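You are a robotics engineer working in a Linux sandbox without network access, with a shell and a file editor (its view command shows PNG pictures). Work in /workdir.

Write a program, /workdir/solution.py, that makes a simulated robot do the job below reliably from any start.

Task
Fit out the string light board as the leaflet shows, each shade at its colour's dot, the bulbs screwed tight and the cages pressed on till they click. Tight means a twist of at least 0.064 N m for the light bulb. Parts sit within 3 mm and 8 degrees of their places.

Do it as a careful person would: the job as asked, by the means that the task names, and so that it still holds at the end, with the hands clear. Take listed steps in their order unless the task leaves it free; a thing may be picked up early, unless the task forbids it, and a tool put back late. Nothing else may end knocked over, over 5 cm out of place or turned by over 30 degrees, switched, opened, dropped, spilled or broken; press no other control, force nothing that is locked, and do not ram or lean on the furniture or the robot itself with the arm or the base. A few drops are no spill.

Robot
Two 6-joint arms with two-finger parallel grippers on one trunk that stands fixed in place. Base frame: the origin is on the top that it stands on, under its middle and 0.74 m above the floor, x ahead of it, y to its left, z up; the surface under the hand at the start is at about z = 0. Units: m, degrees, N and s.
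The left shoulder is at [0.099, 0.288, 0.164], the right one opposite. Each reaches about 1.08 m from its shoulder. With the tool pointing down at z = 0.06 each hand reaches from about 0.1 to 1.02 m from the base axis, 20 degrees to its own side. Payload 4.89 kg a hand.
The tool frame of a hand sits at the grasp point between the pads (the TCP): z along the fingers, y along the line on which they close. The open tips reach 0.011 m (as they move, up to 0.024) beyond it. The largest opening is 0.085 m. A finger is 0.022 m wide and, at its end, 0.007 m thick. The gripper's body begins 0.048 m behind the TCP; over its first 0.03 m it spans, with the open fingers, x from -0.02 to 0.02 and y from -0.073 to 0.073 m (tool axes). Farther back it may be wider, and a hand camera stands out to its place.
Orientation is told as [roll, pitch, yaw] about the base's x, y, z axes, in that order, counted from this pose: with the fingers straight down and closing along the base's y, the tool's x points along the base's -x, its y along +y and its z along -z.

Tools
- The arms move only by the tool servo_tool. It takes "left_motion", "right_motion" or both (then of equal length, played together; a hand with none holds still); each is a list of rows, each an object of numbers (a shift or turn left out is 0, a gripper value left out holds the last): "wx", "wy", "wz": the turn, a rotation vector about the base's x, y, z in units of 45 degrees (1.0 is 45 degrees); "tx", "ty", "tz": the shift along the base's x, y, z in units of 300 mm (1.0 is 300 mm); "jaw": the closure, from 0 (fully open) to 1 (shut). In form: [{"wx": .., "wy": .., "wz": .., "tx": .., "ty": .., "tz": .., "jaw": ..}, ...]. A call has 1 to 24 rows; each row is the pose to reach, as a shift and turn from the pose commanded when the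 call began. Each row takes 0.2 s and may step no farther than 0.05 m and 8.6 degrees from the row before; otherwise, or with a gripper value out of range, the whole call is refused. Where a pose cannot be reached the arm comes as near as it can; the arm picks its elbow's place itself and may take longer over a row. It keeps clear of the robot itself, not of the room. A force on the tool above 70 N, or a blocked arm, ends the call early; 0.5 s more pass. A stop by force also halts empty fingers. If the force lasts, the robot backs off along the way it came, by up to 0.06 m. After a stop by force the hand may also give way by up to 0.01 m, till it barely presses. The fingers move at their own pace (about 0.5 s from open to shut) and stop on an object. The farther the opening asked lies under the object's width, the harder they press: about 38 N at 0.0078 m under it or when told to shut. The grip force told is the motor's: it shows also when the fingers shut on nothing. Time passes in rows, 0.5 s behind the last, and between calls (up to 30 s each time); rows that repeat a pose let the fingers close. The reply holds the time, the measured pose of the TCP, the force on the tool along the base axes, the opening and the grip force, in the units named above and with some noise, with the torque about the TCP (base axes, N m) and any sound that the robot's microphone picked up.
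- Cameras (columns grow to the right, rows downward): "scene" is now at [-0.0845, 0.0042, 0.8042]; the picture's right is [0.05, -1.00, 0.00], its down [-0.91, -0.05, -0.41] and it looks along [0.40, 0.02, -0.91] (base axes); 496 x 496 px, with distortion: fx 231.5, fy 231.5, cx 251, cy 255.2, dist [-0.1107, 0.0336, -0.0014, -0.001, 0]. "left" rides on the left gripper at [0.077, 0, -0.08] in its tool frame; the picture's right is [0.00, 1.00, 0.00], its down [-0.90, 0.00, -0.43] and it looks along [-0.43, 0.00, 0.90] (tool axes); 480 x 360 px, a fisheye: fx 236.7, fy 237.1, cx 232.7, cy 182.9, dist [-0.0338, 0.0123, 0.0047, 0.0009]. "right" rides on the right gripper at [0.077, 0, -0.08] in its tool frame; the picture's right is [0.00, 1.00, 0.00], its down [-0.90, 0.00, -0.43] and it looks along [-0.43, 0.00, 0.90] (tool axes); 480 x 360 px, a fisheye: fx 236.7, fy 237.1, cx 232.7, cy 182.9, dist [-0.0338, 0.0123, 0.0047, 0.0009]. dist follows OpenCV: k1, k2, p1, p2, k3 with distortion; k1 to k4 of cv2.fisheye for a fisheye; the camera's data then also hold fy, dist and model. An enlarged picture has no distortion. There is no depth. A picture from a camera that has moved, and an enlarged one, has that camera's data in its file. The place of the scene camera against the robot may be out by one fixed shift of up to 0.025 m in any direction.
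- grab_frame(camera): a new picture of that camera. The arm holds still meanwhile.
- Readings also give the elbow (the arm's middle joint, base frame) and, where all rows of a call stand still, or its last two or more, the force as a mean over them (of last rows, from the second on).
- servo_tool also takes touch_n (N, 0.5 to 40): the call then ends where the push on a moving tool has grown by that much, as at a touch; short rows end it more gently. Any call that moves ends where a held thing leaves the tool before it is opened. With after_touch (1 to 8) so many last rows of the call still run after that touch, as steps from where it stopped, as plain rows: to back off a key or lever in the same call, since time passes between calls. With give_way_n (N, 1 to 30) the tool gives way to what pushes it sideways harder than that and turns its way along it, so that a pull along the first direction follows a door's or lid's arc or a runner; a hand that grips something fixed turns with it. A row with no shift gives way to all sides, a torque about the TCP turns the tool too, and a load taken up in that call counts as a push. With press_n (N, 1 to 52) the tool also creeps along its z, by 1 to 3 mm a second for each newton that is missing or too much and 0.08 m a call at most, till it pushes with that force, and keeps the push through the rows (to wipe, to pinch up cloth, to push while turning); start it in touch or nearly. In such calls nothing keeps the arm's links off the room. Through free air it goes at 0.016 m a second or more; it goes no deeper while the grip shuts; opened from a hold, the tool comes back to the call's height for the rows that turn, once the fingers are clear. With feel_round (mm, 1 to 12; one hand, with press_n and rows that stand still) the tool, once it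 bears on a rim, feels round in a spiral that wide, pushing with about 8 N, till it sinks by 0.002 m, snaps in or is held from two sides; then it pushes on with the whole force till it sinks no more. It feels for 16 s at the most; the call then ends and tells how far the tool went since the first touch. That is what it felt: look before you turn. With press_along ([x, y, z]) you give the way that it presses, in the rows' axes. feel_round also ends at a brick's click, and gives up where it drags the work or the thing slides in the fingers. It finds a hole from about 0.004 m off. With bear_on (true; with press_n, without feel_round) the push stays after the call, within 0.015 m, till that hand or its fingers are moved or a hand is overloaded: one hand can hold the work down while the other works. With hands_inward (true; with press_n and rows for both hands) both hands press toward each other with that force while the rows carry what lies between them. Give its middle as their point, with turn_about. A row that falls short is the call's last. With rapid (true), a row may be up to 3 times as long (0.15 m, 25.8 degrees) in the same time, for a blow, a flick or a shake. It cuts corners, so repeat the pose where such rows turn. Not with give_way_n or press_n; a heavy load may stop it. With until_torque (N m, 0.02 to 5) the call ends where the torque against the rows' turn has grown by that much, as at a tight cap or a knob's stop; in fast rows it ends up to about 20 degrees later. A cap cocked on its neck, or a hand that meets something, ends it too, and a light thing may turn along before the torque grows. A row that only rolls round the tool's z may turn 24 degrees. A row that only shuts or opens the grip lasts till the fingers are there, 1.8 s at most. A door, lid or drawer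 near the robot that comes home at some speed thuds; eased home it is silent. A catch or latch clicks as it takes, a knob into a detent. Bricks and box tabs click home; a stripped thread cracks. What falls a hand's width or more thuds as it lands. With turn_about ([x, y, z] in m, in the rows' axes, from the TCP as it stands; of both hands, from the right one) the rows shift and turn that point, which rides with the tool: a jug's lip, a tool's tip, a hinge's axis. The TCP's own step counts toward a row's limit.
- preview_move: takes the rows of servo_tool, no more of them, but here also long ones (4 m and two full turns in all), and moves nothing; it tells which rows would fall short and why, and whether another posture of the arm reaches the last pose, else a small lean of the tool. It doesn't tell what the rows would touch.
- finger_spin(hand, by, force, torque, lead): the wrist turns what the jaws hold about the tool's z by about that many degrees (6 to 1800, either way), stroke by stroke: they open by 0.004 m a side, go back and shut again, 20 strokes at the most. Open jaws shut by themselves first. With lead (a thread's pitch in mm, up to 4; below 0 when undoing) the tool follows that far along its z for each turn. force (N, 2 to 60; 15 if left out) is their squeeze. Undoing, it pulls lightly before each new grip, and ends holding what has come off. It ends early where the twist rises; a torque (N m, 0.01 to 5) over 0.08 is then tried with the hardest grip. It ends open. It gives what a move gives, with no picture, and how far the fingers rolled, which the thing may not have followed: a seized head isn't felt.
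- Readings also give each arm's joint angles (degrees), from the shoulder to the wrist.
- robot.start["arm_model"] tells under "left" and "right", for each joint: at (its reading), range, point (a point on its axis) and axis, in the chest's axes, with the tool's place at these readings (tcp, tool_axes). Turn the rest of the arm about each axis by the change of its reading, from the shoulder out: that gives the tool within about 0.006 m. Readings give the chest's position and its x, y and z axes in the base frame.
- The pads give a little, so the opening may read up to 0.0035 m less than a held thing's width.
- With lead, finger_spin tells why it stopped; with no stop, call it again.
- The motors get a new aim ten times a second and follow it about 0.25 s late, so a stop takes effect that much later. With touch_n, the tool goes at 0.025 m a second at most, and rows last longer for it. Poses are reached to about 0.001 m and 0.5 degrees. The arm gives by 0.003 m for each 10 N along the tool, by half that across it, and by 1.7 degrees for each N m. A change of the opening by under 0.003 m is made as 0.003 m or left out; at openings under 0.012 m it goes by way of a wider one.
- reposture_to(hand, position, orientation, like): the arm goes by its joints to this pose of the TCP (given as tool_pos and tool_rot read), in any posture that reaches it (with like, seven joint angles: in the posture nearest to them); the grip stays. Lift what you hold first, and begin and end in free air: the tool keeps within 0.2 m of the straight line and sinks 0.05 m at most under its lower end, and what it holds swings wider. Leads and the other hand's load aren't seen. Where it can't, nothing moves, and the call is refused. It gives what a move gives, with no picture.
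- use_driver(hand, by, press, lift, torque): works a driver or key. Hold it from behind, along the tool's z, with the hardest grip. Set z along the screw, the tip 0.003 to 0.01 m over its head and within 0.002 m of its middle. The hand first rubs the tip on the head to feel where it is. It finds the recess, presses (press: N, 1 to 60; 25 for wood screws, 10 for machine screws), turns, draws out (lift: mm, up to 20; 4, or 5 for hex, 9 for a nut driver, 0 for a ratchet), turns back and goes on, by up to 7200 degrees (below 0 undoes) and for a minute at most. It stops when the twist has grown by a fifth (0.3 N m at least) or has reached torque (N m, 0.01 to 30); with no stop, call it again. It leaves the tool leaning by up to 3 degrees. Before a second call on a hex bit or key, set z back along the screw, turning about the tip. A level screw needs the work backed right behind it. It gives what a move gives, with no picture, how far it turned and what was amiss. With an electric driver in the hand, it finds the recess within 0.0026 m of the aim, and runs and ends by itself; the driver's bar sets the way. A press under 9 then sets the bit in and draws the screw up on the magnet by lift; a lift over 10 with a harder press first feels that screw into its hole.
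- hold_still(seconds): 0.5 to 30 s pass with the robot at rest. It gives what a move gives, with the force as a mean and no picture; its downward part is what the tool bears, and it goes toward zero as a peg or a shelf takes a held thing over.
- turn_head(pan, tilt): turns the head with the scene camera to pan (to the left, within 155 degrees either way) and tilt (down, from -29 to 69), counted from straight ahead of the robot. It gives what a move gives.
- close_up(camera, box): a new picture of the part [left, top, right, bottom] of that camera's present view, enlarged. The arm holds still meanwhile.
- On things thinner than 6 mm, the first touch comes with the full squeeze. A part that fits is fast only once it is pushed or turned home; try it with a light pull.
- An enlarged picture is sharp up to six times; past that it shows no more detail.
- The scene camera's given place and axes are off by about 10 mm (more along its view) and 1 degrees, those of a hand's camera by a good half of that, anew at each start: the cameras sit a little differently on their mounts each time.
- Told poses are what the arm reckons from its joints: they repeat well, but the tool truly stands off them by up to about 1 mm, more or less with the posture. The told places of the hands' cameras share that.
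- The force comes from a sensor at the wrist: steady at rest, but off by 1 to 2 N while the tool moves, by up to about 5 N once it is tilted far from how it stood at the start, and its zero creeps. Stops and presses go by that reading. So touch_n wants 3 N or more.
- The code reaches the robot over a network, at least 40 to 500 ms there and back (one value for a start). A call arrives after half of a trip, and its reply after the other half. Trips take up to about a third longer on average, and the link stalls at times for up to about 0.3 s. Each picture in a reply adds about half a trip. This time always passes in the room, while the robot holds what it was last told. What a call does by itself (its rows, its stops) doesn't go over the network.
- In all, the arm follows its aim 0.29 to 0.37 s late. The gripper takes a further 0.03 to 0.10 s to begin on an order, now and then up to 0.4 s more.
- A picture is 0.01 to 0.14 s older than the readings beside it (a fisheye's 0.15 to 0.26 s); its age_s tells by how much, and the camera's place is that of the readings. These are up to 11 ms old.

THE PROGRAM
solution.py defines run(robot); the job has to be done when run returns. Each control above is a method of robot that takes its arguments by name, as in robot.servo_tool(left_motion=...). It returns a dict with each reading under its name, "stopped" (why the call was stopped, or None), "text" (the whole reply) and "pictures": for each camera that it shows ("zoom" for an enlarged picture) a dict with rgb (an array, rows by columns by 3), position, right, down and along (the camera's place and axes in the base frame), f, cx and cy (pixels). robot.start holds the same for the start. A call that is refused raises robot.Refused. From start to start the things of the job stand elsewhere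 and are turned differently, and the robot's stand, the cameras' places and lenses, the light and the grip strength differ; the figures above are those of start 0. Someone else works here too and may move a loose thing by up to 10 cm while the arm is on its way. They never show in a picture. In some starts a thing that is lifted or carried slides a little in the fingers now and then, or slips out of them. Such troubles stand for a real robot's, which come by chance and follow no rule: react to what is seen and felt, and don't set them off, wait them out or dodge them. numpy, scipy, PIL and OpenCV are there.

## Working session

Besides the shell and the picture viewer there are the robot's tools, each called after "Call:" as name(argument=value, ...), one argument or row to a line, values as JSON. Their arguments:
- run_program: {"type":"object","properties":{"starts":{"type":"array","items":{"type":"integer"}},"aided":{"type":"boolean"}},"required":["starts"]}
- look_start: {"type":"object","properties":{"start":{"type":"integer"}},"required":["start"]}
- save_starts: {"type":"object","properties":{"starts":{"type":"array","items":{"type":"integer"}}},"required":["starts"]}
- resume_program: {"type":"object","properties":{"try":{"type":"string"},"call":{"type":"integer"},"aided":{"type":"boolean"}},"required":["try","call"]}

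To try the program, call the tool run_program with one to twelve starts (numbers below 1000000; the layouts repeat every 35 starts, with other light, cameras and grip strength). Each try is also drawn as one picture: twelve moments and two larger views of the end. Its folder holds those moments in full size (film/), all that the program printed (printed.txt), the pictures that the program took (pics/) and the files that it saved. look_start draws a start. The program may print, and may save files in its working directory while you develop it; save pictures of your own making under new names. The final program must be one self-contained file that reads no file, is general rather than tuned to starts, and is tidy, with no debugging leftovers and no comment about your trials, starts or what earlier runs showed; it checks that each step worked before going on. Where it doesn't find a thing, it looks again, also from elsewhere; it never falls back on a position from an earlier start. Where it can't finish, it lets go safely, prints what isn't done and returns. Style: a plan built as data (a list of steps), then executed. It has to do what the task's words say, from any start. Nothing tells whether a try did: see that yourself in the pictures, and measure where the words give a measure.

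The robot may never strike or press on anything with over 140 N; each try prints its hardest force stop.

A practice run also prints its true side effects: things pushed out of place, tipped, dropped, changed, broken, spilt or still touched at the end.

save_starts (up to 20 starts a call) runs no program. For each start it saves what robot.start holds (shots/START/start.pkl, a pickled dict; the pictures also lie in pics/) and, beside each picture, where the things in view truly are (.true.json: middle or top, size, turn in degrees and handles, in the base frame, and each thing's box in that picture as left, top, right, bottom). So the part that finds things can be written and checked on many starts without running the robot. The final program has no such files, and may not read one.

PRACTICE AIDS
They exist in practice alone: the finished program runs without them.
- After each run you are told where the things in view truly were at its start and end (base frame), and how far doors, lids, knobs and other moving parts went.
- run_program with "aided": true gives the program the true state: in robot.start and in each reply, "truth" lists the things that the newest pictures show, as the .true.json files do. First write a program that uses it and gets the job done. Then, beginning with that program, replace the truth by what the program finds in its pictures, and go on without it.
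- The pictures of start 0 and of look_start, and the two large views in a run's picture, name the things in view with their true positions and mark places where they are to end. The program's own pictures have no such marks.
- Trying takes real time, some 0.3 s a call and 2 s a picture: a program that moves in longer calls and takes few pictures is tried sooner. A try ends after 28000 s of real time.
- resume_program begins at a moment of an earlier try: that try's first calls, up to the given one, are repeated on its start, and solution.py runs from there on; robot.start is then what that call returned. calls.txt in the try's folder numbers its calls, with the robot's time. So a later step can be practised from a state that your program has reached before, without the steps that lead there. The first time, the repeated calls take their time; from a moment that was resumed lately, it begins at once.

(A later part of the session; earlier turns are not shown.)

View /tmp/m2.png

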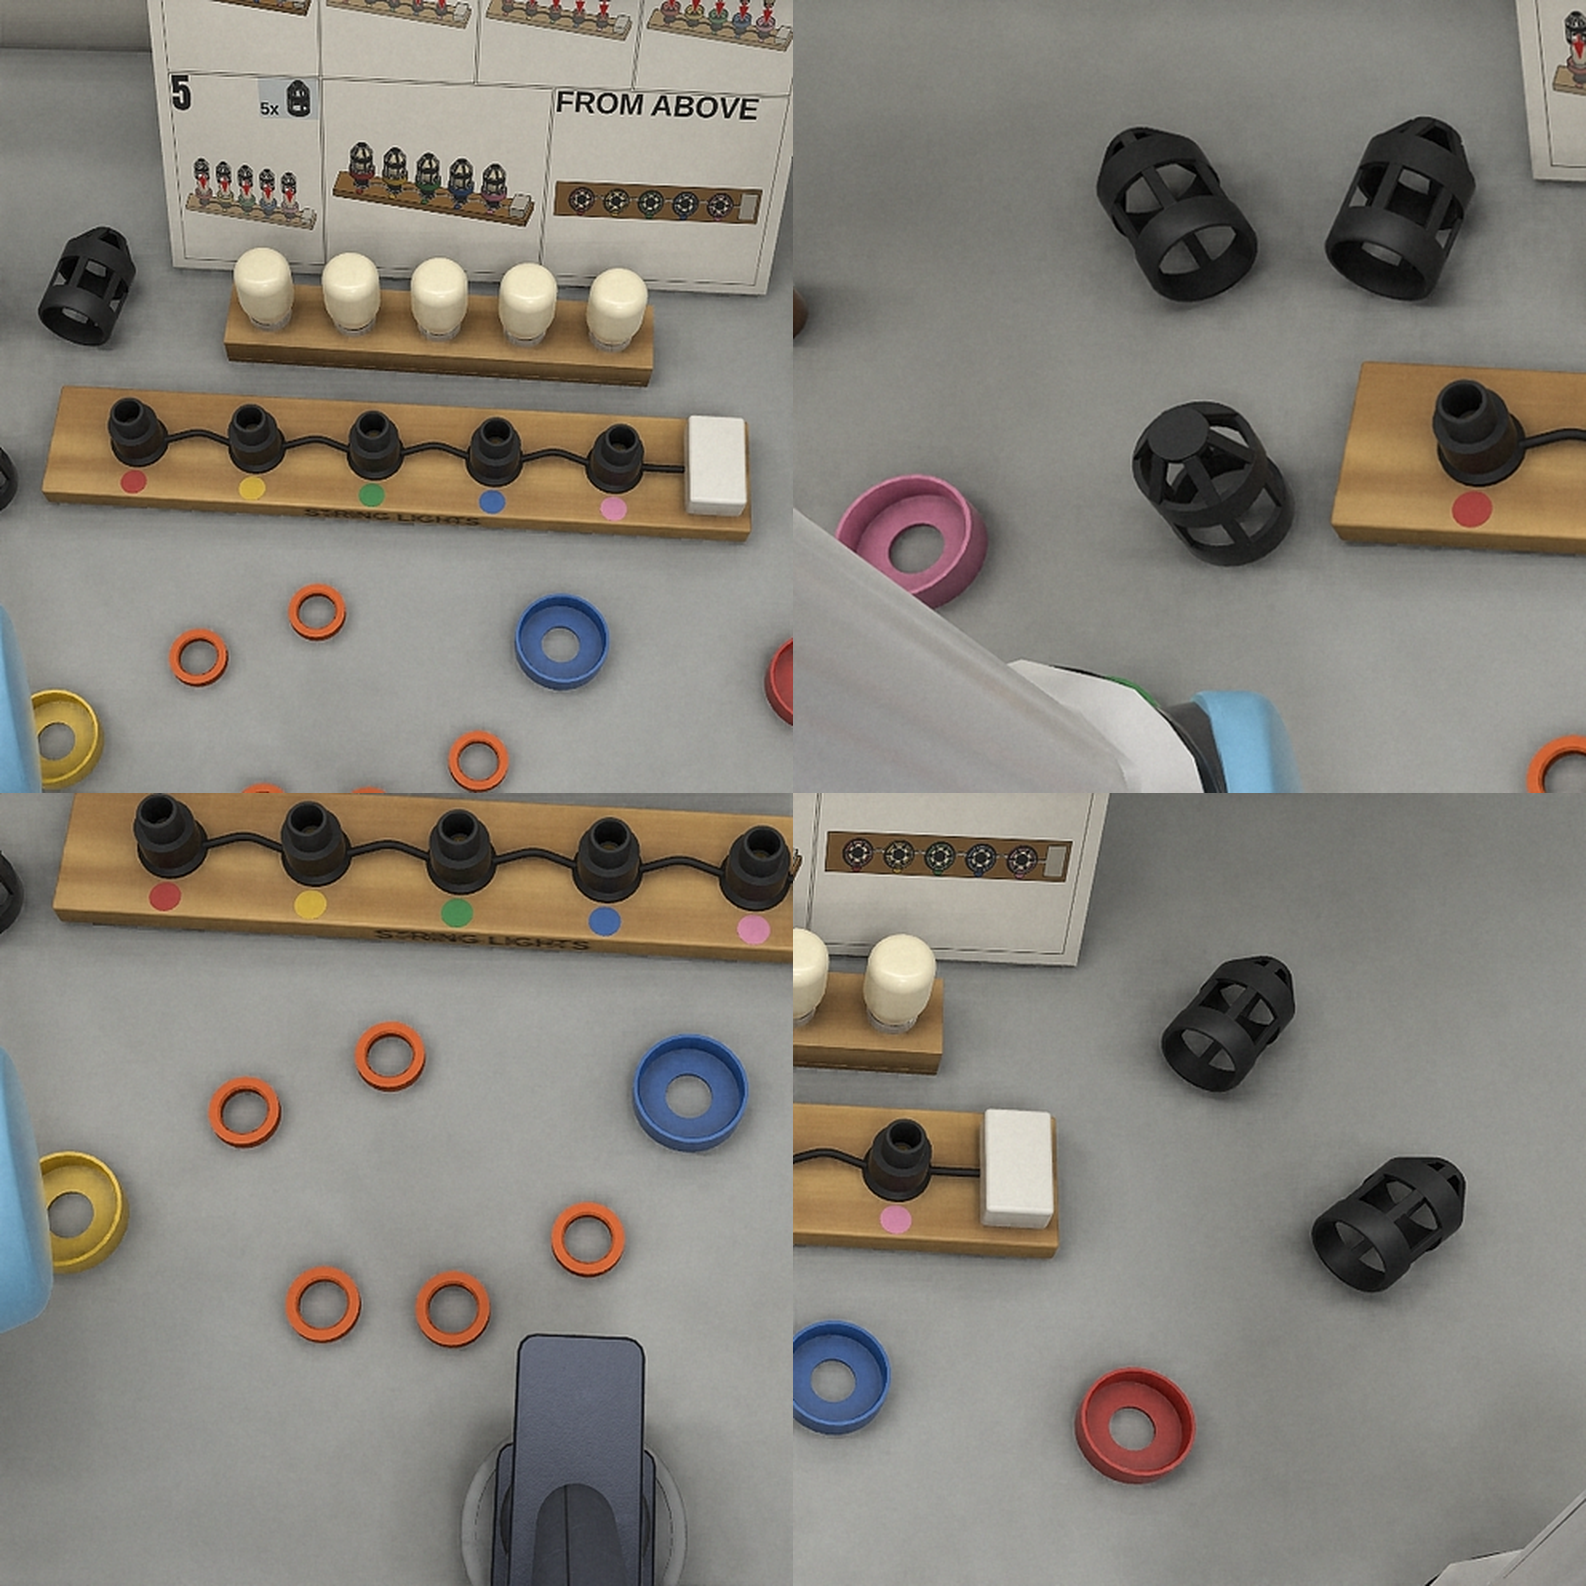

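View /workdir/runs/003_start0/film.png

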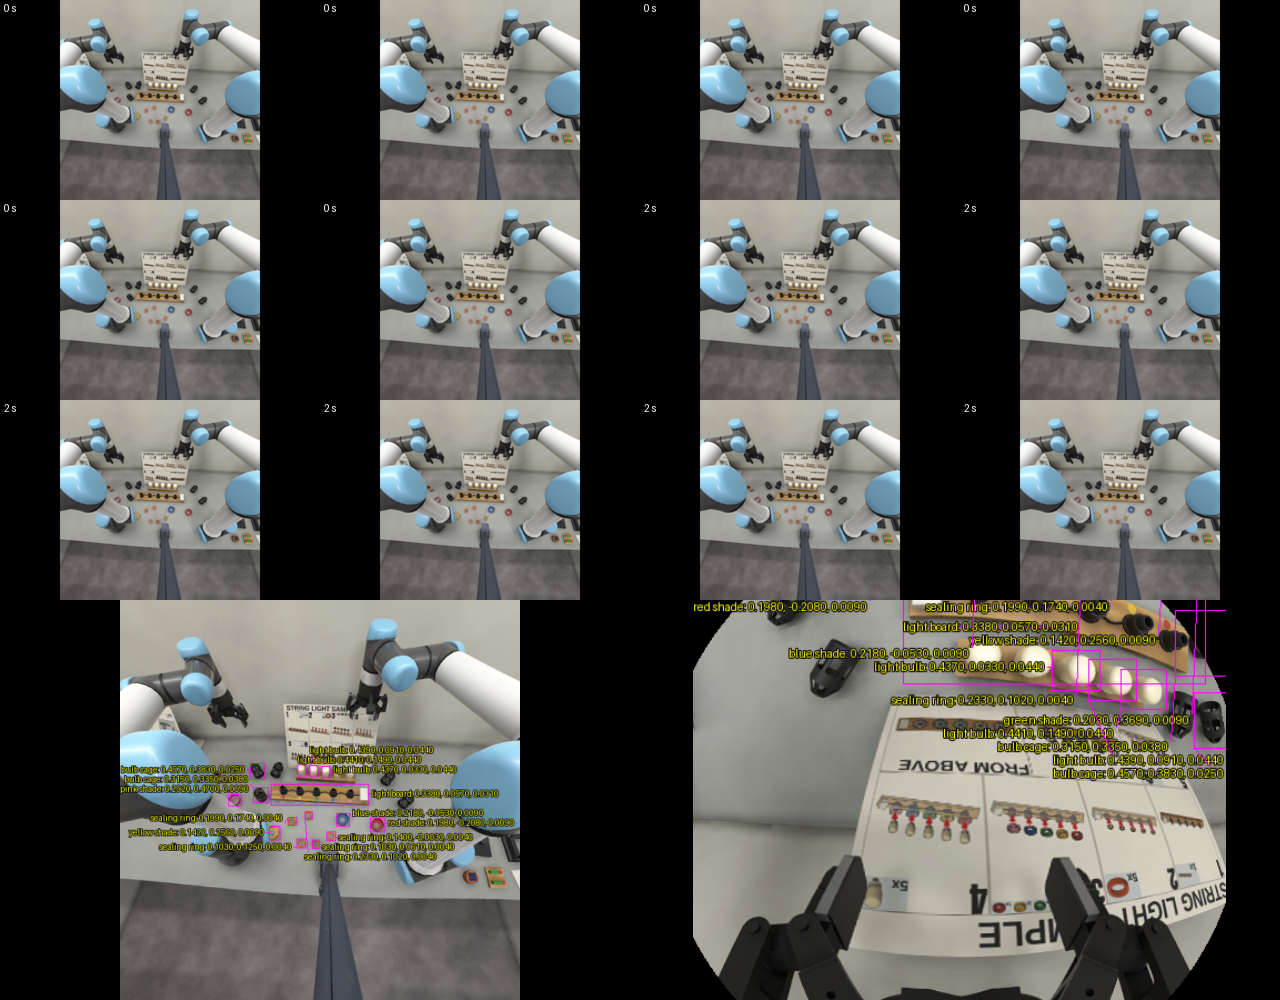

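```bash
cd /workdir; head -30 runs/003_start0/printed.txt | cut -c1-400; cat runs/003_start0/calls.txt; python3 - <<'E'
import json,pickle
for s in range(20):
    T={}
    for c in ('scene','left','right'):
        for t in json.load(open(f'shots/{s}/pics/000_{c}.true.json'))['things']:
            T[(t['name'],tuple(t['centre']))]=t
    d=pickle.load(open(f'shots/{s}/start.pkl','rb'))
    print('---',s,d['left_tool_pos'],d['right_tool_pos'],d['head pan, tilt'],d['pictures']['scene']['position'],d['pictures']['scene']['f'],d['pictures']['left']['f'],d['chest position'], d['arm_model']['left']['point'][0])
    for k in sorted(T):
        t=T[k]
        print('  ',t['name'],t['centre'],t['yaw'],t['tilt'],t['foot_top_z'], t['size'] if s==0 or t['name'] not in('bulb cage','light bulb','sealing ring') and 'shade' not in t['name'] else '',{a:b for a,b in t.items() if a not in('name','centre','yaw','tilt','foot_top_z','size','box')} or '')
E
```

```text
{'name': 'light board', 'centre': [0.338, 0.057, 0.031], 'size': [0.46, 0.08, 0.061], 'yaw': -91.0, 'tilt': 0, 'foot_top_z': [0.0, 0.061]}
{'name': 'sealing ring', 'centre': [0.199, 0.174, 0.004], 'size': [0.036, 0.036, 0.008], 'yaw': -112.0, 'tilt': 0, 'foot_top_z': [0.0, 0.008]}
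{'name': 'red shade', 'centre': [0.198, -0.208, 0.009], 'size': [0.058, 0.058, 0.017], 'yaw': -7.0, 'tilt': 0, 'foot_top_z': [0.0, 0.017]}
{'name': 'sealing ring', 'centre': [0.103, 0.125, 0.004], 'size': [0.036, 0.036, 0.008], 'yaw': 17.0, 'tilt': 0, 'foot_top_z': [0.0, 0.008]}
{'name': 'yellow shade', 'centre': [0.142, 0.256, 0.009], 'size': [0.058, 0.058, 0.017], 'yaw': 106.0, 'tilt': 0, 'foot_top_z': [0.0, 0.017]}
{'name': 'sealing ring', 'centre': [0.233, 0.102, 0.004], 'size': [0.036, 0.036, 0.008], 'yaw': -74.0, 'tilt': 0, 'foot_top_z': [0.0, 0.008]}
{'name': 'green shade', 'centre': [0.203, 0.369, 0.009], 'size': [0.058, 0.058, 0.017], 'yaw': 36.0, 'tilt': 0, 'foot_top_z': [0.0, 0.017]}
{'name': 'sealing ring', 'centre': [0.103, 0.061, 0.004], 'size': [0.036, 0.036, 0.008], 'yaw': -142.0, 'tilt': 0, 'foot_top_z': [0.0, 0.008]}
{'name': 'blue shade', 'centre': [0.218, -0.053, 0.009], 'size': [0.058, 0.058, 0.017], 'yaw': 46.0, 'tilt': 0, 'foot_top_z': [0.0, 0.017]}
{'name': 'sealing ring', 'centre': [0.14, -0.003, 0.004], 'size': [0.036, 0.036, 0.008], 'yaw': -78.0, 'tilt': 0, 'foot_top_z': [0.0, 0.008]}
{'name': 'pink shade', 'centre': [0.292, 0.47, 0.009], 'size': [0.058, 0.058, 0.017], 'yaw': -51.0, 'tilt': 0, 'foot_top_z': [0.0, 0.017]}
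{'name': 'light bulb', 'centre': [0.441, 0.149, 0.044], 'size': [0.037, 0.037, 0.074], 'yaw': -92.0, 'tilt': 0, 'foot_top_z': [0.007, 0.081]}
{'name': 'bulb cage', 'centre': [0.315, 0.335, 0.038], 'size': [0.051, 0.051, 0.076], 'yaw': -90.0, 'tilt': 0, 'foot_top_z': [0.0, 0.076]}
{'name': 'light bulb', 'centre': [0.439, 0.091, 0.044], 'size': [0.037, 0.037, 0.074], 'yaw': -92.0, 'tilt': 0, 'foot_top_z': [0.007, 0.081]}
{'name': 'bulb cage', 'centre': [0.457, 0.383, 0.025], 'size': [0.051, 0.051, 0.076], 'yaw': 37.0, 'tilt': 90, 'foot_top_z': [0.0, 0.051]}
{'name': 'light bulb', 'centre': [0.437, 0.033, 0.044], 'size': [0.037, 0.037, 0.074], 'yaw': -92.0, 'tilt': 0, 'foot_top_z': [0.007, 0.081]}
3.65 times; it has an f, cx and cy of its own {'position': array([-0.0845,  0.0042,  0.8042]), 'right': array([ 0.055 , -0.9985,  0.    ]), 'down': array([-0.9129, -0.0503, -0.405 ]), 'along': array([ 0.4044,  0.0223, -0.9143]), 'f': 845.6, 'cx': 212.5, 'cy': 579.6, 'age_s': 0.05} (496, 496, 3)
7.36 times; it has an f, cx and cy of its own {'position': array([-0.0845,  0.0041,  0.8042]), 'right': array([ 0.055 , -0.9985,  0.    ]), 'down': array([-0.9129, -0.0503, -0.405 ]), 'along': array([ 0.4044,  0.0223, -0.9143]), 'f': 1704.8, 'cx': 388.9, 'cy': 1043.7, 'age_s': 0.049} (496, 496, 3)
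6.76 times; it has an f, cx and cy of its own {'position': array([-0.0845,  0.0041,  0.8042]), 'right': array([ 0.055 , -0.9985,  0.    ]), 'down': array([-0.9129, -0.0503, -0.405 ]), 'along': array([ 0.4044,  0.0223, -0.9143]), 'f': 1565.1, 'cx': -27.4, 'cy': 981.3, 'age_s': 0.025} (496, 496, 3)
7.48 times; it has an f, cx and cy of its own {'position': array([-0.0845,  0.0041,  0.8042]), 'right': array([ 0.055 , -0.9985,  0.    ]), 'down': array([-0.9129, -0.0503, -0.405 ]), 'along': array([ 0.4044,  0.0223, -0.9143]), 'f': 1732.4, 'cx': 389.1, 'cy': 742.9, 'age_s': 0.034} (496, 496, 3)
6.89 times; it has an f, cx and cy of its own {'position': array([-0.0845,  0.0041,  0.8042]), 'right': array([ 0.055 , -0.9985,  0.    ]), 'down': array([-0.9129, -0.0503, -0.405 ]), 'along': array([ 0.4044,  0.0223, -0.9143]), 'f': 1594.4, 'cx': -27.9, 'cy': 705.3, 'age_s': 0.023} (496, 496, 3)
3.62 times; it has an f, cx and cy of its own {'position': array([-0.0845,  0.0041,  0.8042]), 'right': array([ 0.055 , -0.9985,  0.    ]), 'down': array([-0.9129, -0.0503, -0.405 ]), 'along': array([ 0.4044,  0.0223, -0.9143]), 'f': 837.3, 'cx': 260.7, 'cy': 340.5, 'age_s': 0.032} (496, 496, 3)
5.56 times; it has an f, cx and cy of its own {'position': array([-0.0845,  0.0041,  0.8042]), 'right': array([ 0.055 , -0.9985,  0.    ]), 'down': array([-0.9129, -0.0503, -0.405 ]), 'along': array([ 0.4044,  0.0223, -0.9143]), 'f': 1288.0, 'cx': 697.0, 'cy': 378.7, 'age_s': 0.021} (496, 496, 3)
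4.43 times; it has an f, cx and cy of its own {'position': array([-0.0845,  0.0041,  0.8042]), 'right': array([ 0.055 , -0.9985,  0.    ]), 'down': array([-0.9129, -0.0503, -0.405 ]), 'along': array([ 0.4044,  0.0223, -0.9143]), 'f': 1026.7, 'cx': 320.5, 'cy': 112.8, 'age_s': 0.021} (496, 496, 3)
4.29 times; it has an f, cx and cy of its own {'position': array([-0.0845,  0.0041,  0.8042]), 'right': array([ 0.055 , -0.9985,  0.    ]), 'down': array([-0.9129, -0.0503, -0.405 ]), 'along': array([ 0.4044,  0.0223, -0.9143]), 'f': 993.2, 'cx': -81.7, 'cy': 293.3, 'age_s': 0.043} (496, 496, 3)
1 0.1 s close_up
2 0.3 s close_up
3 0.5 s close_up
4 0.7 s close_up
5 0.9 s close_up
6 1.1 s close_up
7 1.3 s close_up
8 1.5 s close_up
9 1.7 s close_up
--- 0 [0.529, 0.418, 0.2534] [0.5492, -0.1144, 0.2849] [3.2, 66.1] [-0.0845  0.0042  0.8042] 231.5 236.7 [-0.0, -0.0002, 0.164] [0.06, 0.42, 0.0]
   blue shade [0.218, -0.053, 0.009] 46.0 0 [0.0, 0.017] [0.058, 0.058, 0.017] 
   bulb cage [0.315, 0.335, 0.038] -90.0 0 [0.0, 0.076] [0.051, 0.051, 0.076] 
   bulb cage [0.457, 0.383, 0.025] 37.0 90 [0.0, 0.051] [0.051, 0.051, 0.076] 
   green shade [0.203, 0.369, 0.009] 36.0 0 [0.0, 0.017] [0.058, 0.058, 0.017] 
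   light board [0.338, 0.057, 0.031] -91.0 0 [0.0, 0.061] [0.46, 0.08, 0.061] 
   light bulb [0.437, 0.033, 0.044] -92.0 0 [0.007, 0.081] [0.037, 0.037, 0.074] 
   light bulb [0.439, 0.091, 0.044] -92.0 0 [0.007, 0.081] [0.037, 0.037, 0.074] 
   light bulb [0.441, 0.149, 0.044] -92.0 0 [0.007, 0.081] [0.037, 0.037, 0.074] 
   pink shade [0.292, 0.47, 0.009] -51.0 0 [0.0, 0.017] [0.058, 0.058, 0.017] 
   red shade [0.198, -0.208, 0.009] -7.0 0 [0.0, 0.017] [0.058, 0.058, 0.017] 
   sealing ring [0.103, 0.061, 0.004] -142.0 0 [0.0, 0.008] [0.036, 0.036, 0.008] 
   sealing ring [0.103, 0.125, 0.004] 17.0 0 [0.0, 0.008] [0.036, 0.036, 0.008] 
   sealing ring [0.14, -0.003, 0.004] -78.0 0 [0.0, 0.008] [0.036, 0.036, 0.008] 
   sealing ring [0.199, 0.174, 0.004] -112.0 0 [0.0, 0.008] [0.036, 0.036, 0.008] 
   sealing ring [0.233, 0.102, 0.004] -74.0 0 [0.0, 0.008] [0.036, 0.036, 0.008] 
   yellow shade [0.142, 0.256, 0.009] 106.0 0 [0.0, 0.017] [0.058, 0.058, 0.017] 
--- 1 [0.646, 0.0675, 0.2884] [0.494, -0.557, 0.3433] [-12.6, 63.5] [-0.0814 -0.0176  0.8078] 208.8 236.7 [-0.0, 0.0001, 0.1641] [0.06, 0.42, 0.0]
   blue shade [0.265, -0.427, 0.009] -69.0 0 [0.0, 0.017]  
   bulb cage [0.342, 0.151, 0.025] 140.0 90 [0.0, 0.051]  
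   bulb cage [0.461, 0.165, 0.025] -46.0 90 [0.0, 0.051]  
   green shade [0.223, 0.162, 0.009] -87.0 0 [0.0, 0.017]  
   light board [0.375, -0.157, 0.031] -89.0 0 [0.0, 0.061] [0.46, 0.08, 0.061] 
   light bulb [0.491, -0.052, 0.044] -89.0 0 [0.007, 0.081]  
   light bulb [0.492, -0.168, 0.044] -89.0 0 [0.007, 0.081]  
   light bulb [0.492, -0.11, 0.044] -89.0 0 [0.007, 0.081]  
   pink shade [0.292, 0.293, 0.009] -5.0 0 [0.0, 0.017]  
   red shade [0.143, -0.534, 0.009] 86.0 0 [0.0, 0.017]  
   sealing ring [0.162, -0.082, 0.004] 128.0 0 [0.0, 0.008]  
   sealing ring [0.173, -0.166, 0.004] -174.0 0 [0.0, 0.008]  
   sealing ring [0.242, -0.175, 0.004] -169.0 0 [0.0, 0.008]  
   sealing ring [0.271, -0.066, 0.004] -95.0 0 [0.0, 0.008]  
   sealing ring [0.284, -0.265, 0.004] -96.0 0 [0.0, 0.008]  
   yellow shade [0.266, 0.043, 0.009] -117.0 0 [0.0, 0.017]  
--- 2 [0.5335, 0.1734, 0.282] [0.5439, -0.2503, 0.2832] [-7.9, 64.9] [-0.0829 -0.0107  0.8059] 230.3 236.7 [-0.0, 0.0001, 0.1639] [0.06, 0.42, 0.0]
   blue shade [0.24, -0.275, 0.009] -110.0 0 [0.0, 0.017]  
   bulb cage [0.343, 0.301, 0.025] 176.0 90 [0.0, 0.051]  
   bulb cage [0.365, 0.235, 0.038] -90.0 0 [0.0, 0.076]  
   green shade [0.254, 0.236, 0.009] -87.0 0 [0.0, 0.017]  
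   light board [0.37, -0.07, 0.031] -90.0 0 [0.0, 0.061] [0.46, 0.08, 0.061] 
   light bulb [0.468, -0.029, 0.044] -89.0 0 [0.007, 0.081]  
   light bulb [0.469, -0.087, 0.044] -89.0 0 [0.007, 0.081]  
   light bulb [0.469, 0.101, 0.019] 158.0 90 [0.0, 0.037]  
   pink shade [0.128, 0.266, 0.009] -111.0 0 [0.0, 0.017]  
   red shade [0.23, -0.425, 0.009] 158.0 0 [0.0, 0.017]  
   sealing ring [0.103, -0.017, 0.004] -71.0 0 [0.0, 0.008]  
   sealing ring [0.182, -0.118, 0.004] -82.0 0 [0.0, 0.008]  
   sealing ring [0.194, -0.031, 0.004] -128.0 0 [0.0, 0.008]  
   sealing ring [0.27, -0.033, 0.004] 141.0 0 [0.0, 0.008]  
   sealing ring [0.274, -0.13, 0.004] 16.0 0 [0.0, 0.008]  
   yellow shade [0.207, 0.159, 0.009] 95.0 0 [0.0, 0.017]  
--- 3 [0.5938, 0.0577, 0.3019] [0.5899, -0.5141, 0.2466] [-14.1, 68.8] [-0.0917 -0.0171  0.8008] 215.6 236.7 [-0.0001, 0.0, 0.164] [0.06, 0.42, 0.0]
   bulb cage [0.373, 0.177, 0.025] -124.0 90 [0.0, 0.051]  
   bulb cage [0.458, 0.095, 0.025] 167.0 90 [0.0, 0.051]  
   bulb cage [0.497, 0.291, 0.025] -11.0 90 [0.0, 0.051]  
   green shade [0.26, 0.181, 0.009] -79.0 0 [0.0, 0.017]  
   light board [0.37, -0.12, 0.031] -90.0 0 [0.0, 0.061] [0.46, 0.08, 0.061] 
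   light bulb [0.458, -0.074, 0.044] -84.0 0 [0.007, 0.081]  
   light bulb [0.464, -0.132, 0.044] -84.0 0 [0.007, 0.081]  
   light bulb [0.47, -0.189, 0.044] -84.0 0 [0.007, 0.081]  
   pink shade [0.236, 0.301, 0.009] 134.0 0 [0.0, 0.017]  
   red shade [0.198, -0.502, 0.009] 47.0 0 [0.0, 0.017]  
   sealing ring [0.127, -0.14, 0.004] -153.0 0 [0.0, 0.008]  
   sealing ring [0.185, -0.032, 0.004] -70.0 0 [0.0, 0.008]  
   sealing ring [0.208, -0.141, 0.004] -84.0 0 [0.0, 0.008]  
   sealing ring [0.282, 0.014, 0.004] 34.0 0 [0.0, 0.008]  
   sealing ring [0.285, -0.303, 0.004] -63.0 0 [0.0, 0.008]  
   yellow shade [0.1, 0.035, 0.009] -104.0 0 [0.0, 0.017]  
--- 4 [0.5182, 0.2147, 0.3229] [0.5575, -0.2229, 0.3302] [-3.0, 67.0] [-0.0864 -0.0039  0.803 ] 290.6 236.7 [-0.0, -0.0, 0.164] [0.06, 0.42, 0.0]
   blue shade [0.228, -0.234, 0.009] 171.0 0 [0.0, 0.017]  
   bulb cage [0.325, 0.279, 0.025] 132.0 90 [0.0, 0.051]  
   bulb cage [0.548, 0.361, 0.025] 133.0 90 [0.0, 0.051]  
   green shade [0.207, 0.325, 0.009] 169.0 0 [0.0, 0.017]  
   light board [0.357, -0.029, 0.031] -91.0 0 [0.0, 0.061] [0.46, 0.08, 0.061] 
   light bulb [0.475, 0.152, 0.044] -88.0 0 [0.007, 0.081]  
   light bulb [0.477, 0.094, 0.044] -88.0 0 [0.007, 0.081]  
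   light bulb [0.479, 0.036, 0.044] -88.0 0 [0.007, 0.081]  
   pink shade [0.385, 0.401, 0.009] -35.0 0 [0.0, 0.017]  
   red shade [0.188, -0.369, 0.009] 14.0 0 [0.0, 0.017]  
   sealing ring [0.099, 0.047, 0.004] -99.0 0 [0.0, 0.008]  
   sealing ring [0.17, 0.075, 0.004] -164.0 0 [0.0, 0.008]  
   sealing ring [0.258, -0.054, 0.004] -167.0 0 [0.0, 0.008]  
   sealing ring [0.259, 0.007, 0.004] 170.0 0 [0.0, 0.008]  
   sealing ring [0.272, 0.089, 0.004] -106.0 0 [0.0, 0.008]  
   yellow shade [0.207, 0.198, 0.009] -153.0 0 [0.0, 0.017]  
--- 5 [0.53, 0.1838, 0.3437] [0.6614, -0.3923, 0.2677] [-6.9, 63.5] [-0.0802 -0.0096  0.8077] 242.4 236.7 [0.0, -0.0001, 0.1641] [0.06, 0.42, 0.0]
   blue shade [0.145, -0.246, 0.009] 44.0 0 [0.0, 0.017]  
   bulb cage [0.373, 0.239, 0.025] -24.0 90 [0.0, 0.051]  
   bulb cage [0.444, 0.361, 0.038] -108.0 0 [0.0, 0.076]  
   green shade [0.177, 0.26, 0.009] 174.0 0 [0.0, 0.017]  
   light board [0.384, -0.1, 0.031] -88.0 0 [0.0, 0.061] [0.46, 0.08, 0.061] 
   light bulb [0.48, -0.017, 0.044] -91.0 0 [0.007, 0.081]  
   light bulb [0.481, 0.041, 0.044] -91.0 0 [0.007, 0.081]  
   light bulb [0.482, 0.099, 0.044] -91.0 0 [0.007, 0.081]  
   pink shade [0.321, 0.363, 0.009] 43.0 0 [0.0, 0.017]  
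   red shade [0.295, -0.454, 0.009] -126.0 0 [0.0, 0.017]  
   sealing ring [0.115, -0.099, 0.004] -109.0 0 [0.0, 0.008]  
   sealing ring [0.178, -0.129, 0.004] -83.0 0 [0.0, 0.008]  
   sealing ring [0.189, 0.097, 0.004] 120.0 0 [0.0, 0.008]  
   sealing ring [0.288, -0.041, 0.004] -7.0 0 [0.0, 0.008]  
   sealing ring [0.29, -0.14, 0.004] 98.0 0 [0.0, 0.008]  
   yellow shade [0.273, 0.064, 0.009] -50.0 0 [0.0, 0.017]  
--- 6 [0.6296, 0.4932, 0.3163] [0.5412, -0.1484, 0.3463] [8.9, 62.3] [-0.0785  0.0128  0.8094] 254.4 236.7 [0.0001, -0.0, 0.1639] [0.06, 0.42, 0.0]
   blue shade [0.262, -0.146, 0.009] 140.0 0 [0.0, 0.017]  
   bulb cage [0.358, 0.471, 0.025] -118.0 90 [0.0, 0.051]  
   bulb cage [0.372, 0.33, 0.025] -93.0 90 [0.0, 0.051]  
   green shade [0.228, 0.328, 0.009] -85.0 0 [0.0, 0.017]  
   light board [0.37, 0.03, 0.031] -90.0 0 [0.0, 0.061] [0.46, 0.08, 0.061] 
   light bulb [0.427, 0.077, 0.028] 100.0 47 [-0.014, 0.071]  
   light bulb [0.454, 0.2, 0.019] -114.0 90 [0.0, 0.037]  
   light bulb [0.482, 0.019, 0.044] -91.0 0 [0.007, 0.081]  
   pink shade [0.223, 0.454, 0.009] 150.0 0 [0.0, 0.017]  
   red shade [0.241, -0.289, 0.009] 27.0 0 [0.0, 0.017]  
   sealing ring [0.141, -0.131, 0.004] 32.0 0 [0.0, 0.008]  
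   sealing ring [0.144, 0.12, 0.004] 145.0 0 [0.0, 0.008]  
   sealing ring [0.164, -0.001, 0.004] -88.0 0 [0.0, 0.008]  
   sealing ring [0.229, -0.032, 0.004] -43.0 0 [0.0, 0.008]  
   sealing ring [0.253, 0.069, 0.004] 103.0 0 [0.0, 0.008]  
   yellow shade [0.148, 0.213, 0.009] 153.0 0 [0.0, 0.017]  
--- 7 [0.5496, 0.1123, 0.3199] [0.4966, -0.261, 0.349] [-6.4, 60.6] [-0.075  -0.0095  0.8119] 252.7 236.7 [0.0, 0.0, 0.1641] [0.06, 0.42, 0.0]
   blue shade [0.247, -0.291, 0.009] 172.0 0 [0.0, 0.017]  
   bulb cage [0.293, 0.26, 0.025] -40.0 90 [0.0, 0.051]  
   bulb cage [0.419, 0.246, 0.025] 94.0 90 [0.0, 0.051]  
   green shade [0.136, 0.27, 0.009] -78.0 0 [0.0, 0.017]  
   light board [0.358, -0.074, 0.031] -91.0 0 [0.0, 0.061] [0.46, 0.08, 0.061] 
   light bulb [0.449, 0.057, 0.044] -81.0 0 [0.007, 0.081]  
   light bulb [0.458, -0.001, 0.044] -81.0 0 [0.007, 0.081]  
   light bulb [0.466, -0.058, 0.044] -81.0 0 [0.007, 0.081]  
   pink shade [0.201, 0.362, 0.009] -77.0 0 [0.0, 0.017]  
   red shade [0.268, -0.42, 0.009] -141.0 0 [0.0, 0.017]  
   sealing ring [0.14, -0.027, 0.004] -90.0 0 [0.0, 0.008]  
   sealing ring [0.181, -0.094, 0.004] 169.0 0 [0.0, 0.008]  
   sealing ring [0.208, -0.003, 0.004] -93.0 0 [0.0, 0.008]  
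   sealing ring [0.231, -0.202, 0.004] -32.0 0 [0.0, 0.008]  
   sealing ring [0.262, -0.112, 0.004] -143.0 0 [0.0, 0.008]  
   yellow shade [0.23, 0.146, 0.009] 175.0 0 [0.0, 0.017]  
--- 8 [0.5799, 0.1623, 0.2541] [0.4831, -0.2849, 0.3108] [1.2, 65.9] [-0.0842  0.0016  0.8045] 221.8 236.7 [-0.0001, 0.0, 0.164] [0.06, 0.42, 0.0]
   blue shade [0.111, -0.243, 0.009] 71.0 0 [0.0, 0.017]  
   bulb cage [0.363, 0.245, 0.038] -95.0 0 [0.0, 0.076]  
   bulb cage [0.4, 0.363, 0.025] -4.0 90 [0.0, 0.051]  
   green shade [0.27, 0.243, 0.009] 165.0 0 [0.0, 0.017]  
   light board [0.369, -0.128, 0.031] -91.0 0 [0.0, 0.061] [0.46, 0.08, 0.061] 
   light bulb [0.469, 0.071, 0.044] -86.0 0 [0.007, 0.081]  
   light bulb [0.472, 0.013, 0.044] -86.0 0 [0.007, 0.081]  
   light bulb [0.476, -0.045, 0.044] -86.0 0 [0.007, 0.081]  
   pink shade [0.149, 0.259, 0.009] -39.0 0 [0.0, 0.017]  
   red shade [0.26, -0.287, 0.009] 151.0 0 [0.0, 0.017]  
   sealing ring [0.157, 0.051, 0.004] 144.0 0 [0.0, 0.008]  
   sealing ring [0.17, -0.168, 0.004] -78.0 0 [0.0, 0.008]  
   sealing ring [0.192, -0.106, 0.004] -94.0 0 [0.0, 0.008]  
   sealing ring [0.246, -0.027, 0.004] -57.0 0 [0.0, 0.008]  
   sealing ring [0.262, -0.205, 0.004] -103.0 0 [0.0, 0.008]  
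   yellow shade [0.256, 0.137, 0.009] -99.0 0 [0.0, 0.017]  
--- 9 [0.5098, 0.2344, 0.3173] [0.526, -0.1958, 0.3397] [-1.1, 64.8] [-0.082  -0.0015  0.8059] 257.5 236.7 [0.0002, 0.0, 0.1641] [0.06, 0.42, 0.0]
   blue shade [0.167, -0.273, 0.009] 3.0 0 [0.0, 0.017]  
   bulb cage [0.39, 0.293, 0.025] 45.0 90 [0.0, 0.051]  
   bulb cage [0.451, 0.385, 0.025] 10.0 90 [0.0, 0.051]  
   green shade [0.299, 0.273, 0.009] 178.0 0 [0.0, 0.017]  
   light board [0.37, -0.07, 0.031] -90.0 0 [0.0, 0.061] [0.46, 0.08, 0.061] 
   light bulb [0.467, -0.107, 0.044] -90.0 0 [0.007, 0.081]  
   light bulb [0.467, -0.049, 0.044] -90.0 0 [0.007, 0.081]  
   light bulb [0.47, 0.114, 0.019] -1.0 90 [0.0, 0.037]  
   pink shade [0.131, 0.302, 0.009] 180.0 0 [0.0, 0.017]  
   red shade [0.224, -0.402, 0.009] 56.0 0 [0.0, 0.017]  
   sealing ring [0.139, -0.077, 0.004] 154.0 0 [0.0, 0.008]  
   sealing ring [0.265, -0.137, 0.004] -95.0 0 [0.0, 0.008]  
   sealing ring [0.265, -0.063, 0.004] -26.0 0 [0.0, 0.008]  
   sealing ring [0.272, 0.081, 0.004] 171.0 0 [0.0, 0.008]  
   sealing ring [0.275, -0.238, 0.004] 139.0 0 [0.0, 0.008]  
   yellow shade [0.17, 0.146, 0.009] -42.0 0 [0.0, 0.017]  
--- 10 [0.6239, 0.3146, 0.3382] [0.5123, -0.2268, 0.2563] [2.4, 68.6] [-0.0893  0.003   0.801 ] 264.8 236.7 [-0.0001, -0.0003, 0.1638] [0.06, 0.42, 0.0]
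   blue shade [0.167, -0.163, 0.009] 95.0 0 [0.0, 0.017]  
   bulb cage [0.302, 0.28, 0.025] -176.0 90 [0.0, 0.051]  
   bulb cage [0.369, 0.449, 0.025] 3.0 90 [0.0, 0.051]  
   bulb cage [0.5, 0.265, 0.025] 158.0 90 [0.0, 0.051]  
   light board [0.328, -0.015, 0.031] -91.0 0 [0.0, 0.061] [0.46, 0.08, 0.061] 
   light bulb [0.434, 0.093, 0.044] -89.0 0 [0.007, 0.081]  
   light bulb [0.435, 0.035, 0.044] -89.0 0 [0.007, 0.081]  
   light bulb [0.436, -0.023, 0.044] -89.0 0 [0.007, 0.081]  
   pink shade [0.246, 0.365, 0.009] -1.0 0 [0.0, 0.017]  
   red shade [0.215, -0.387, 0.009] 10.0 0 [0.0, 0.017]  
   sealing ring [0.136, -0.066, 0.004] 110.0 0 [0.0, 0.008]  
   sealing ring [0.168, 0.031, 0.004] -63.0 0 [0.0, 0.008]  
   sealing ring [0.196, 0.132, 0.004] 175.0 0 [0.0, 0.008]  
   sealing ring [0.234, -0.025, 0.004] -77.0 0 [0.0, 0.008]  
   sealing ring [0.241, -0.127, 0.004] -91.0 0 [0.0, 0.008]  
   yellow shade [0.101, 0.129, 0.009] 135.0 0 [0.0, 0.017]  
--- 11 [0.5565, 0.2334, 0.2549] [0.5232, -0.3076, 0.3372] [-4.4, 60.4] [-0.0743 -0.0066  0.8122] 210.1 236.7 [0.0002, 0.0001, 0.1641] [0.06, 0.42, 0.0]
   blue shade [0.122, -0.155, 0.009] 0.0 0 [0.0, 0.017]  
   bulb cage [0.314, 0.248, 0.025] 90.0 90 [0.0, 0.051]  
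   bulb cage [0.392, 0.336, 0.025] 107.0 90 [0.0, 0.051]  
   green shade [0.184, 0.232, 0.009] -136.0 0 [0.0, 0.017]  
   light board [0.359, -0.043, 0.031] -88.0 0 [0.0, 0.061] [0.46, 0.08, 0.061] 
   light bulb [0.453, 0.039, 0.044] -84.0 0 [0.007, 0.081]  
   light bulb [0.459, -0.018, 0.044] -84.0 0 [0.007, 0.081]  
   light bulb [0.465, -0.076, 0.044] -84.0 0 [0.007, 0.081]  
   pink shade [0.288, 0.351, 0.009] 101.0 0 [0.0, 0.017]  
   red shade [0.093, -0.265, 0.009] -175.0 0 [0.0, 0.017]  
   sealing ring [0.106, 0.03, 0.004] -115.0 0 [0.0, 0.008]  
   sealing ring [0.18, -0.011, 0.004] -115.0 0 [0.0, 0.008]  
   sealing ring [0.251, -0.245, 0.004] 7.0 0 [0.0, 0.008]  
   sealing ring [0.256, 0.023, 0.004] -60.0 0 [0.0, 0.008]  
   sealing ring [0.266, -0.118, 0.004] 7.0 0 [0.0, 0.008]  
   yellow shade [0.252, 0.119, 0.009] -95.0 0 [0.0, 0.017]  
--- 12 [0.5447, 0.2489, 0.2944] [0.5426, -0.2872, 0.3341] [-5.8, 62.2] [-0.0777 -0.0084  0.8096] 208.8 236.7 [0.0001, -0.0001, 0.1639] [0.06, 0.42, 0.0]
   blue shade [0.254, -0.279, 0.009] -90.0 0 [0.0, 0.017]  
   bulb cage [0.362, 0.303, 0.025] -27.0 90 [0.0, 0.051]  
   bulb cage [0.483, 0.263, 0.025] -30.0 90 [0.0, 0.051]  
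   green shade [0.154, 0.234, 0.009] 99.0 0 [0.0, 0.017]  
   light board [0.37, -0.07, 0.031] -90.0 0 [0.0, 0.061] [0.46, 0.08, 0.061] 
   light bulb [0.461, 0.11, 0.019] -114.0 90 [0.0, 0.037]  
   light bulb [0.48, -0.07, 0.044] -90.0 0 [0.007, 0.081]  
   light bulb [0.48, -0.012, 0.044] -90.0 0 [0.007, 0.081]  
   pink shade [0.223, 0.321, 0.009] -156.0 0 [0.0, 0.017]  
   red shade [0.239, -0.366, 0.009] 54.0 0 [0.0, 0.017]  
   sealing ring [0.149, -0.025, 0.004] 57.0 0 [0.0, 0.008]  
   sealing ring [0.165, -0.195, 0.004] 96.0 0 [0.0, 0.008]  
   sealing ring [0.249, -0.062, 0.004] 159.0 0 [0.0, 0.008]  
   sealing ring [0.25, 0.049, 0.004] -165.0 0 [0.0, 0.008]  
   sealing ring [0.272, -0.139, 0.004] 143.0 0 [0.0, 0.008]  
   yellow shade [0.205, 0.154, 0.009] -85.0 0 [0.0, 0.017]  
--- 13 [0.4658, 0.0926, 0.3528] [0.5002, -0.2539, 0.3026] [-3.3, 61.0] [-0.0753 -0.0049  0.8113] 290.8 236.7 [0.0, -0.0001, 0.1641] [0.06, 0.42, 0.0]
   blue shade [0.219, -0.29, 0.009] -108.0 0 [0.0, 0.017]  
   bulb cage [0.29, 0.229, 0.025] -179.0 90 [0.0, 0.051]  
   bulb cage [0.394, 0.265, 0.025] -2.0 90 [0.0, 0.051]  
   green shade [0.2, 0.241, 0.009] -82.0 0 [0.0, 0.017]  
   light board [0.332, -0.132, 0.031] -88.0 0 [0.0, 0.061] [0.46, 0.08, 0.061] 
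   light bulb [0.428, -0.108, 0.044] -93.0 0 [0.007, 0.081]  
   light bulb [0.43, -0.05, 0.044] -93.0 0 [0.007, 0.081]  
   light bulb [0.433, 0.008, 0.044] -93.0 0 [0.007, 0.081]  
   pink shade [0.193, 0.372, 0.009] -68.0 0 [0.0, 0.017]  
   red shade [0.205, -0.422, 0.009] 155.0 0 [0.0, 0.017]  
   sealing ring [0.092, 0.005, 0.004] 61.0 0 [0.0, 0.008]  
   sealing ring [0.103, -0.157, 0.004] -37.0 0 [0.0, 0.008]  
   sealing ring [0.207, -0.011, 0.004] -10.0 0 [0.0, 0.008]  
   sealing ring [0.224, -0.073, 0.004] -97.0 0 [0.0, 0.008]  
   sealing ring [0.229, -0.164, 0.004] 145.0 0 [0.0, 0.008]  
   yellow shade [0.226, 0.146, 0.009] -83.0 0 [0.0, 0.017]  
--- 14 [0.5995, 0.0909, 0.3062] [0.499, -0.4359, 0.2957] [-10.0, 67.9] [-0.089  -0.0125  0.8018] 234.2 236.7 [-0.0001, -0.0001, 0.1638] [0.06, 0.42, 0.0]
   blue shade [0.197, -0.321, 0.009] -80.0 0 [0.0, 0.017]  
   bulb cage [0.285, 0.178, 0.025] -8.0 90 [0.0, 0.051]  
   bulb cage [0.425, 0.298, 0.025] -138.0 90 [0.0, 0.051]  
   green shade [0.171, 0.179, 0.009] -78.0 0 [0.0, 0.017]  
   light board [0.32, -0.12, 0.031] -90.0 0 [0.0, 0.061] [0.46, 0.08, 0.061] 
   light bulb [0.418, -0.1, 0.044] -96.0 0 [0.007, 0.081]  
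   light bulb [0.424, -0.042, 0.044] -96.0 0 [0.007, 0.081]  
   light bulb [0.43, 0.016, 0.044] -96.0 0 [0.007, 0.081]  
   pink shade [0.068, 0.253, 0.009] 47.0 0 [0.0, 0.017]  
   red shade [0.314, -0.566, 0.009] -80.0 0 [0.0, 0.017]  
   sealing ring [0.07, -0.142, 0.004] -61.0 0 [0.0, 0.008]  
   sealing ring [0.078, -0.224, 0.004] 147.0 0 [0.0, 0.008]  
   sealing ring [0.137, -0.17, 0.004] -91.0 0 [0.0, 0.008]  
   sealing ring [0.203, -0.102, 0.004] -118.0 0 [0.0, 0.008]  
   sealing ring [0.22, -0.014, 0.004] 140.0 0 [0.0, 0.008]  
   yellow shade [0.198, 0.079, 0.009] 5.0 0 [0.0, 0.017]  
--- 15 [0.6024, 0.3929, 0.3155] [0.5361, -0.1653, 0.306] [3.6, 63.0] [-0.0789  0.0051  0.8084] 240.2 236.7 [-0.0, -0.0, 0.1642] [0.06, 0.42, 0.0]
   blue shade [0.223, -0.193, 0.009] -104.0 0 [0.0, 0.017]  
   bulb cage [0.398, 0.492, 0.025] -26.0 90 [0.0, 0.051]  
   bulb cage [0.438, 0.361, 0.025] -17.0 90 [0.0, 0.051]  
   green shade [0.247, 0.35, 0.009] -23.0 0 [0.0, 0.017]  
   light board [0.37, 0.03, 0.031] -90.0 0 [0.0, 0.061] [0.46, 0.08, 0.061] 
   light bulb [0.48, 0.03, 0.044] -90.0 0 [0.007, 0.081]  
   light bulb [0.48, 0.088, 0.044] -90.0 0 [0.007, 0.081]  
   light bulb [0.487, 0.215, 0.019] 122.0 90 [0.0, 0.037]  
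   pink shade [0.342, 0.392, 0.009] -122.0 0 [0.0, 0.017]  
   red shade [0.125, -0.263, 0.009] 157.0 0 [0.0, 0.017]  
   sealing ring [0.181, 0.156, 0.004] 88.0 0 [0.0, 0.008]  
   sealing ring [0.198, -0.028, 0.004] -141.0 0 [0.0, 0.008]  
   sealing ring [0.258, 0.069, 0.004] 116.0 0 [0.0, 0.008]  
   sealing ring [0.271, -0.063, 0.004] -94.0 0 [0.0, 0.008]  
   sealing ring [0.271, 0.156, 0.004] -21.0 0 [0.0, 0.008]  
   yellow shade [0.277, 0.24, 0.009] -87.0 0 [0.0, 0.017]  
--- 16 [0.6427, 0.3603, 0.3256] [0.5377, -0.1601, 0.2703] [6.3, 68.8] [-0.09    0.0078  0.8008] 214.3 236.7 [0.0001, 0.0, 0.164] [0.06, 0.42, 0.0]
   blue shade [0.247, -0.201, 0.009] -141.0 0 [0.0, 0.017]  
   bulb cage [0.417, 0.371, 0.025] 129.0 90 [0.0, 0.051]  
   bulb cage [0.425, 0.47, 0.025] -1.0 90 [0.0, 0.051]  
   bulb cage [0.464, 0.26, 0.038] -88.0 0 [0.0, 0.076]  
   green shade [0.312, 0.358, 0.009] -104.0 0 [0.0, 0.017]  
   light board [0.37, 0.03, 0.031] -90.0 0 [0.0, 0.061] [0.46, 0.08, 0.061] 
   light bulb [0.478, 0.164, 0.044] -86.0 0 [0.007, 0.081]  
   light bulb [0.482, 0.106, 0.044] -86.0 0 [0.007, 0.081]  
   light bulb [0.487, 0.048, 0.044] -86.0 0 [0.007, 0.081]  
   red shade [0.15, -0.29, 0.009] 35.0 0 [0.0, 0.017]  
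   sealing ring [0.205, -0.118, 0.004] -3.0 0 [0.0, 0.008]  
   sealing ring [0.211, 0.132, 0.004] -9.0 0 [0.0, 0.008]  
   sealing ring [0.262, 0.037, 0.004] 8.0 0 [0.0, 0.008]  
   sealing ring [0.275, 0.131, 0.004] -121.0 0 [0.0, 0.008]  
   sealing ring [0.277, -0.081, 0.004] 67.0 0 [0.0, 0.008]  
   yellow shade [0.259, 0.246, 0.009] -111.0 0 [0.0, 0.017]  
--- 17 [0.5257, 0.1962, 0.3488] [0.6236, -0.2485, 0.3063] [-6.9, 65.2] [-0.0832 -0.0092  0.8054] 218.0 236.7 [-0.0001, 0.0, 0.164] [0.06, 0.42, 0.0]
   blue shade [0.231, -0.303, 0.009] -1.0 0 [0.0, 0.017]  
   bulb cage [0.286, 0.32, 0.025] -45.0 90 [0.0, 0.051]  
   bulb cage [0.395, 0.28, 0.038] -68.0 0 [0.0, 0.076]  
   green shade [0.234, 0.232, 0.009] 76.0 0 [0.0, 0.017]  
   light board [0.356, -0.058, 0.031] -88.0 0 [0.0, 0.061] [0.46, 0.08, 0.061] 
   light bulb [0.475, 0.101, 0.018] 82.0 90 [-0.005, 0.041]  
   light bulb [0.48, -0.07, 0.044] -90.0 0 [0.007, 0.081]  
   light bulb [0.48, -0.012, 0.044] -90.0 0 [0.007, 0.081]  
   pink shade [0.172, 0.331, 0.009] -73.0 0 [0.0, 0.017]  
   red shade [0.08, -0.235, 0.009] -39.0 0 [0.0, 0.017]  
   sealing ring [0.079, -0.127, 0.004] -3.0 0 [0.0, 0.008]  
   sealing ring [0.167, 0.137, 0.004] 71.0 0 [0.0, 0.008]  
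   sealing ring [0.238, -0.127, 0.004] -75.0 0 [0.0, 0.008]  
   sealing ring [0.254, 0.001, 0.004] -22.0 0 [0.0, 0.008]  
   sealing ring [0.26, -0.19, 0.004] -94.0 0 [0.0, 0.008]  
   yellow shade [0.265, 0.135, 0.009] -90.0 0 [0.0, 0.017]  
--- 18 [0.6109, 0.5142, 0.309] [0.5563, -0.0706, 0.2747] [5.2, 64.3] [-0.0813  0.0071  0.8067] 255.3 236.7 [-0.0001, -0.0, 0.1641] [0.06, 0.42, 0.0]
   blue shade [0.248, -0.25, 0.009] -175.0 0 [0.0, 0.017]  
   bulb cage [0.294, 0.393, 0.025] -16.0 90 [0.0, 0.051]  
   bulb cage [0.406, 0.351, 0.025] 36.0 90 [0.0, 0.051]  
   green shade [0.187, 0.381, 0.009] -67.0 0 [0.0, 0.017]  
   light board [0.332, 0.062, 0.031] -91.0 0 [0.0, 0.061] [0.46, 0.08, 0.061] 
   light bulb [0.427, 0.032, 0.044] -92.0 0 [0.007, 0.081]  
   light bulb [0.429, 0.09, 0.044] -92.0 0 [0.007, 0.081]  
   light bulb [0.431, 0.148, 0.044] -92.0 0 [0.007, 0.081]  
   pink shade [0.317, 0.49, 0.009] -91.0 0 [0.0, 0.017]  
   red shade [0.052, -0.201, 0.009] -107.0 0 [0.0, 0.017]  
   sealing ring [0.125, 0.002, 0.004] 91.0 0 [0.0, 0.008]  
   sealing ring [0.149, -0.081, 0.004] -141.0 0 [0.0, 0.008]  
   sealing ring [0.163, 0.098, 0.004] 166.0 0 [0.0, 0.008]  
   sealing ring [0.221, -0.047, 0.004] -177.0 0 [0.0, 0.008]  
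   sealing ring [0.236, 0.094, 0.004] -120.0 0 [0.0, 0.008]  
   yellow shade [0.213, 0.236, 0.009] -109.0 0 [0.0, 0.017]  
--- 19 [0.5346, 0.1701, 0.3244] [0.5884, -0.3747, 0.3097] [-3.8, 64.2] [-0.0811 -0.0051  0.8067] 213.1 236.7 [0.0001, 0.0001, 0.1642] [0.06, 0.42, 0.0]
   blue shade [0.147, -0.245, 0.009] -152.0 0 [0.0, 0.017]  
   bulb cage [0.308, 0.337, 0.025] -13.0 90 [0.0, 0.051]  
   bulb cage [0.413, 0.265, 0.038] -87.0 0 [0.0, 0.076]  
   green shade [0.314, 0.231, 0.009] 107.0 0 [0.0, 0.017]  
   light board [0.37, -0.07, 0.031] -90.0 0 [0.0, 0.061] [0.46, 0.08, 0.061] 
   light bulb [0.472, 0.013, 0.044] -86.0 0 [0.007, 0.081]  
   light bulb [0.476, -0.045, 0.044] -86.0 0 [0.007, 0.081]  
   light bulb [0.48, -0.103, 0.044] -86.0 0 [0.007, 0.081]  
   pink shade [0.212, 0.325, 0.009] -114.0 0 [0.0, 0.017]  
   red shade [0.24, -0.345, 0.009] -122.0 0 [0.0, 0.017]  
   sealing ring [0.127, -0.153, 0.004] 88.0 0 [0.0, 0.008]  
   sealing ring [0.256, 0.132, 0.004] -86.0 0 [0.0, 0.008]  
   sealing ring [0.262, -0.09, 0.004] 109.0 0 [0.0, 0.008]  
   sealing ring [0.273, 0.022, 0.004] 110.0 0 [0.0, 0.008]  
   sealing ring [0.286, -0.233, 0.004] -170.0 0 [0.0, 0.008]  
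   yellow shade [0.145, 0.127, 0.009] -166.0 0 [0.0, 0.017]  
```

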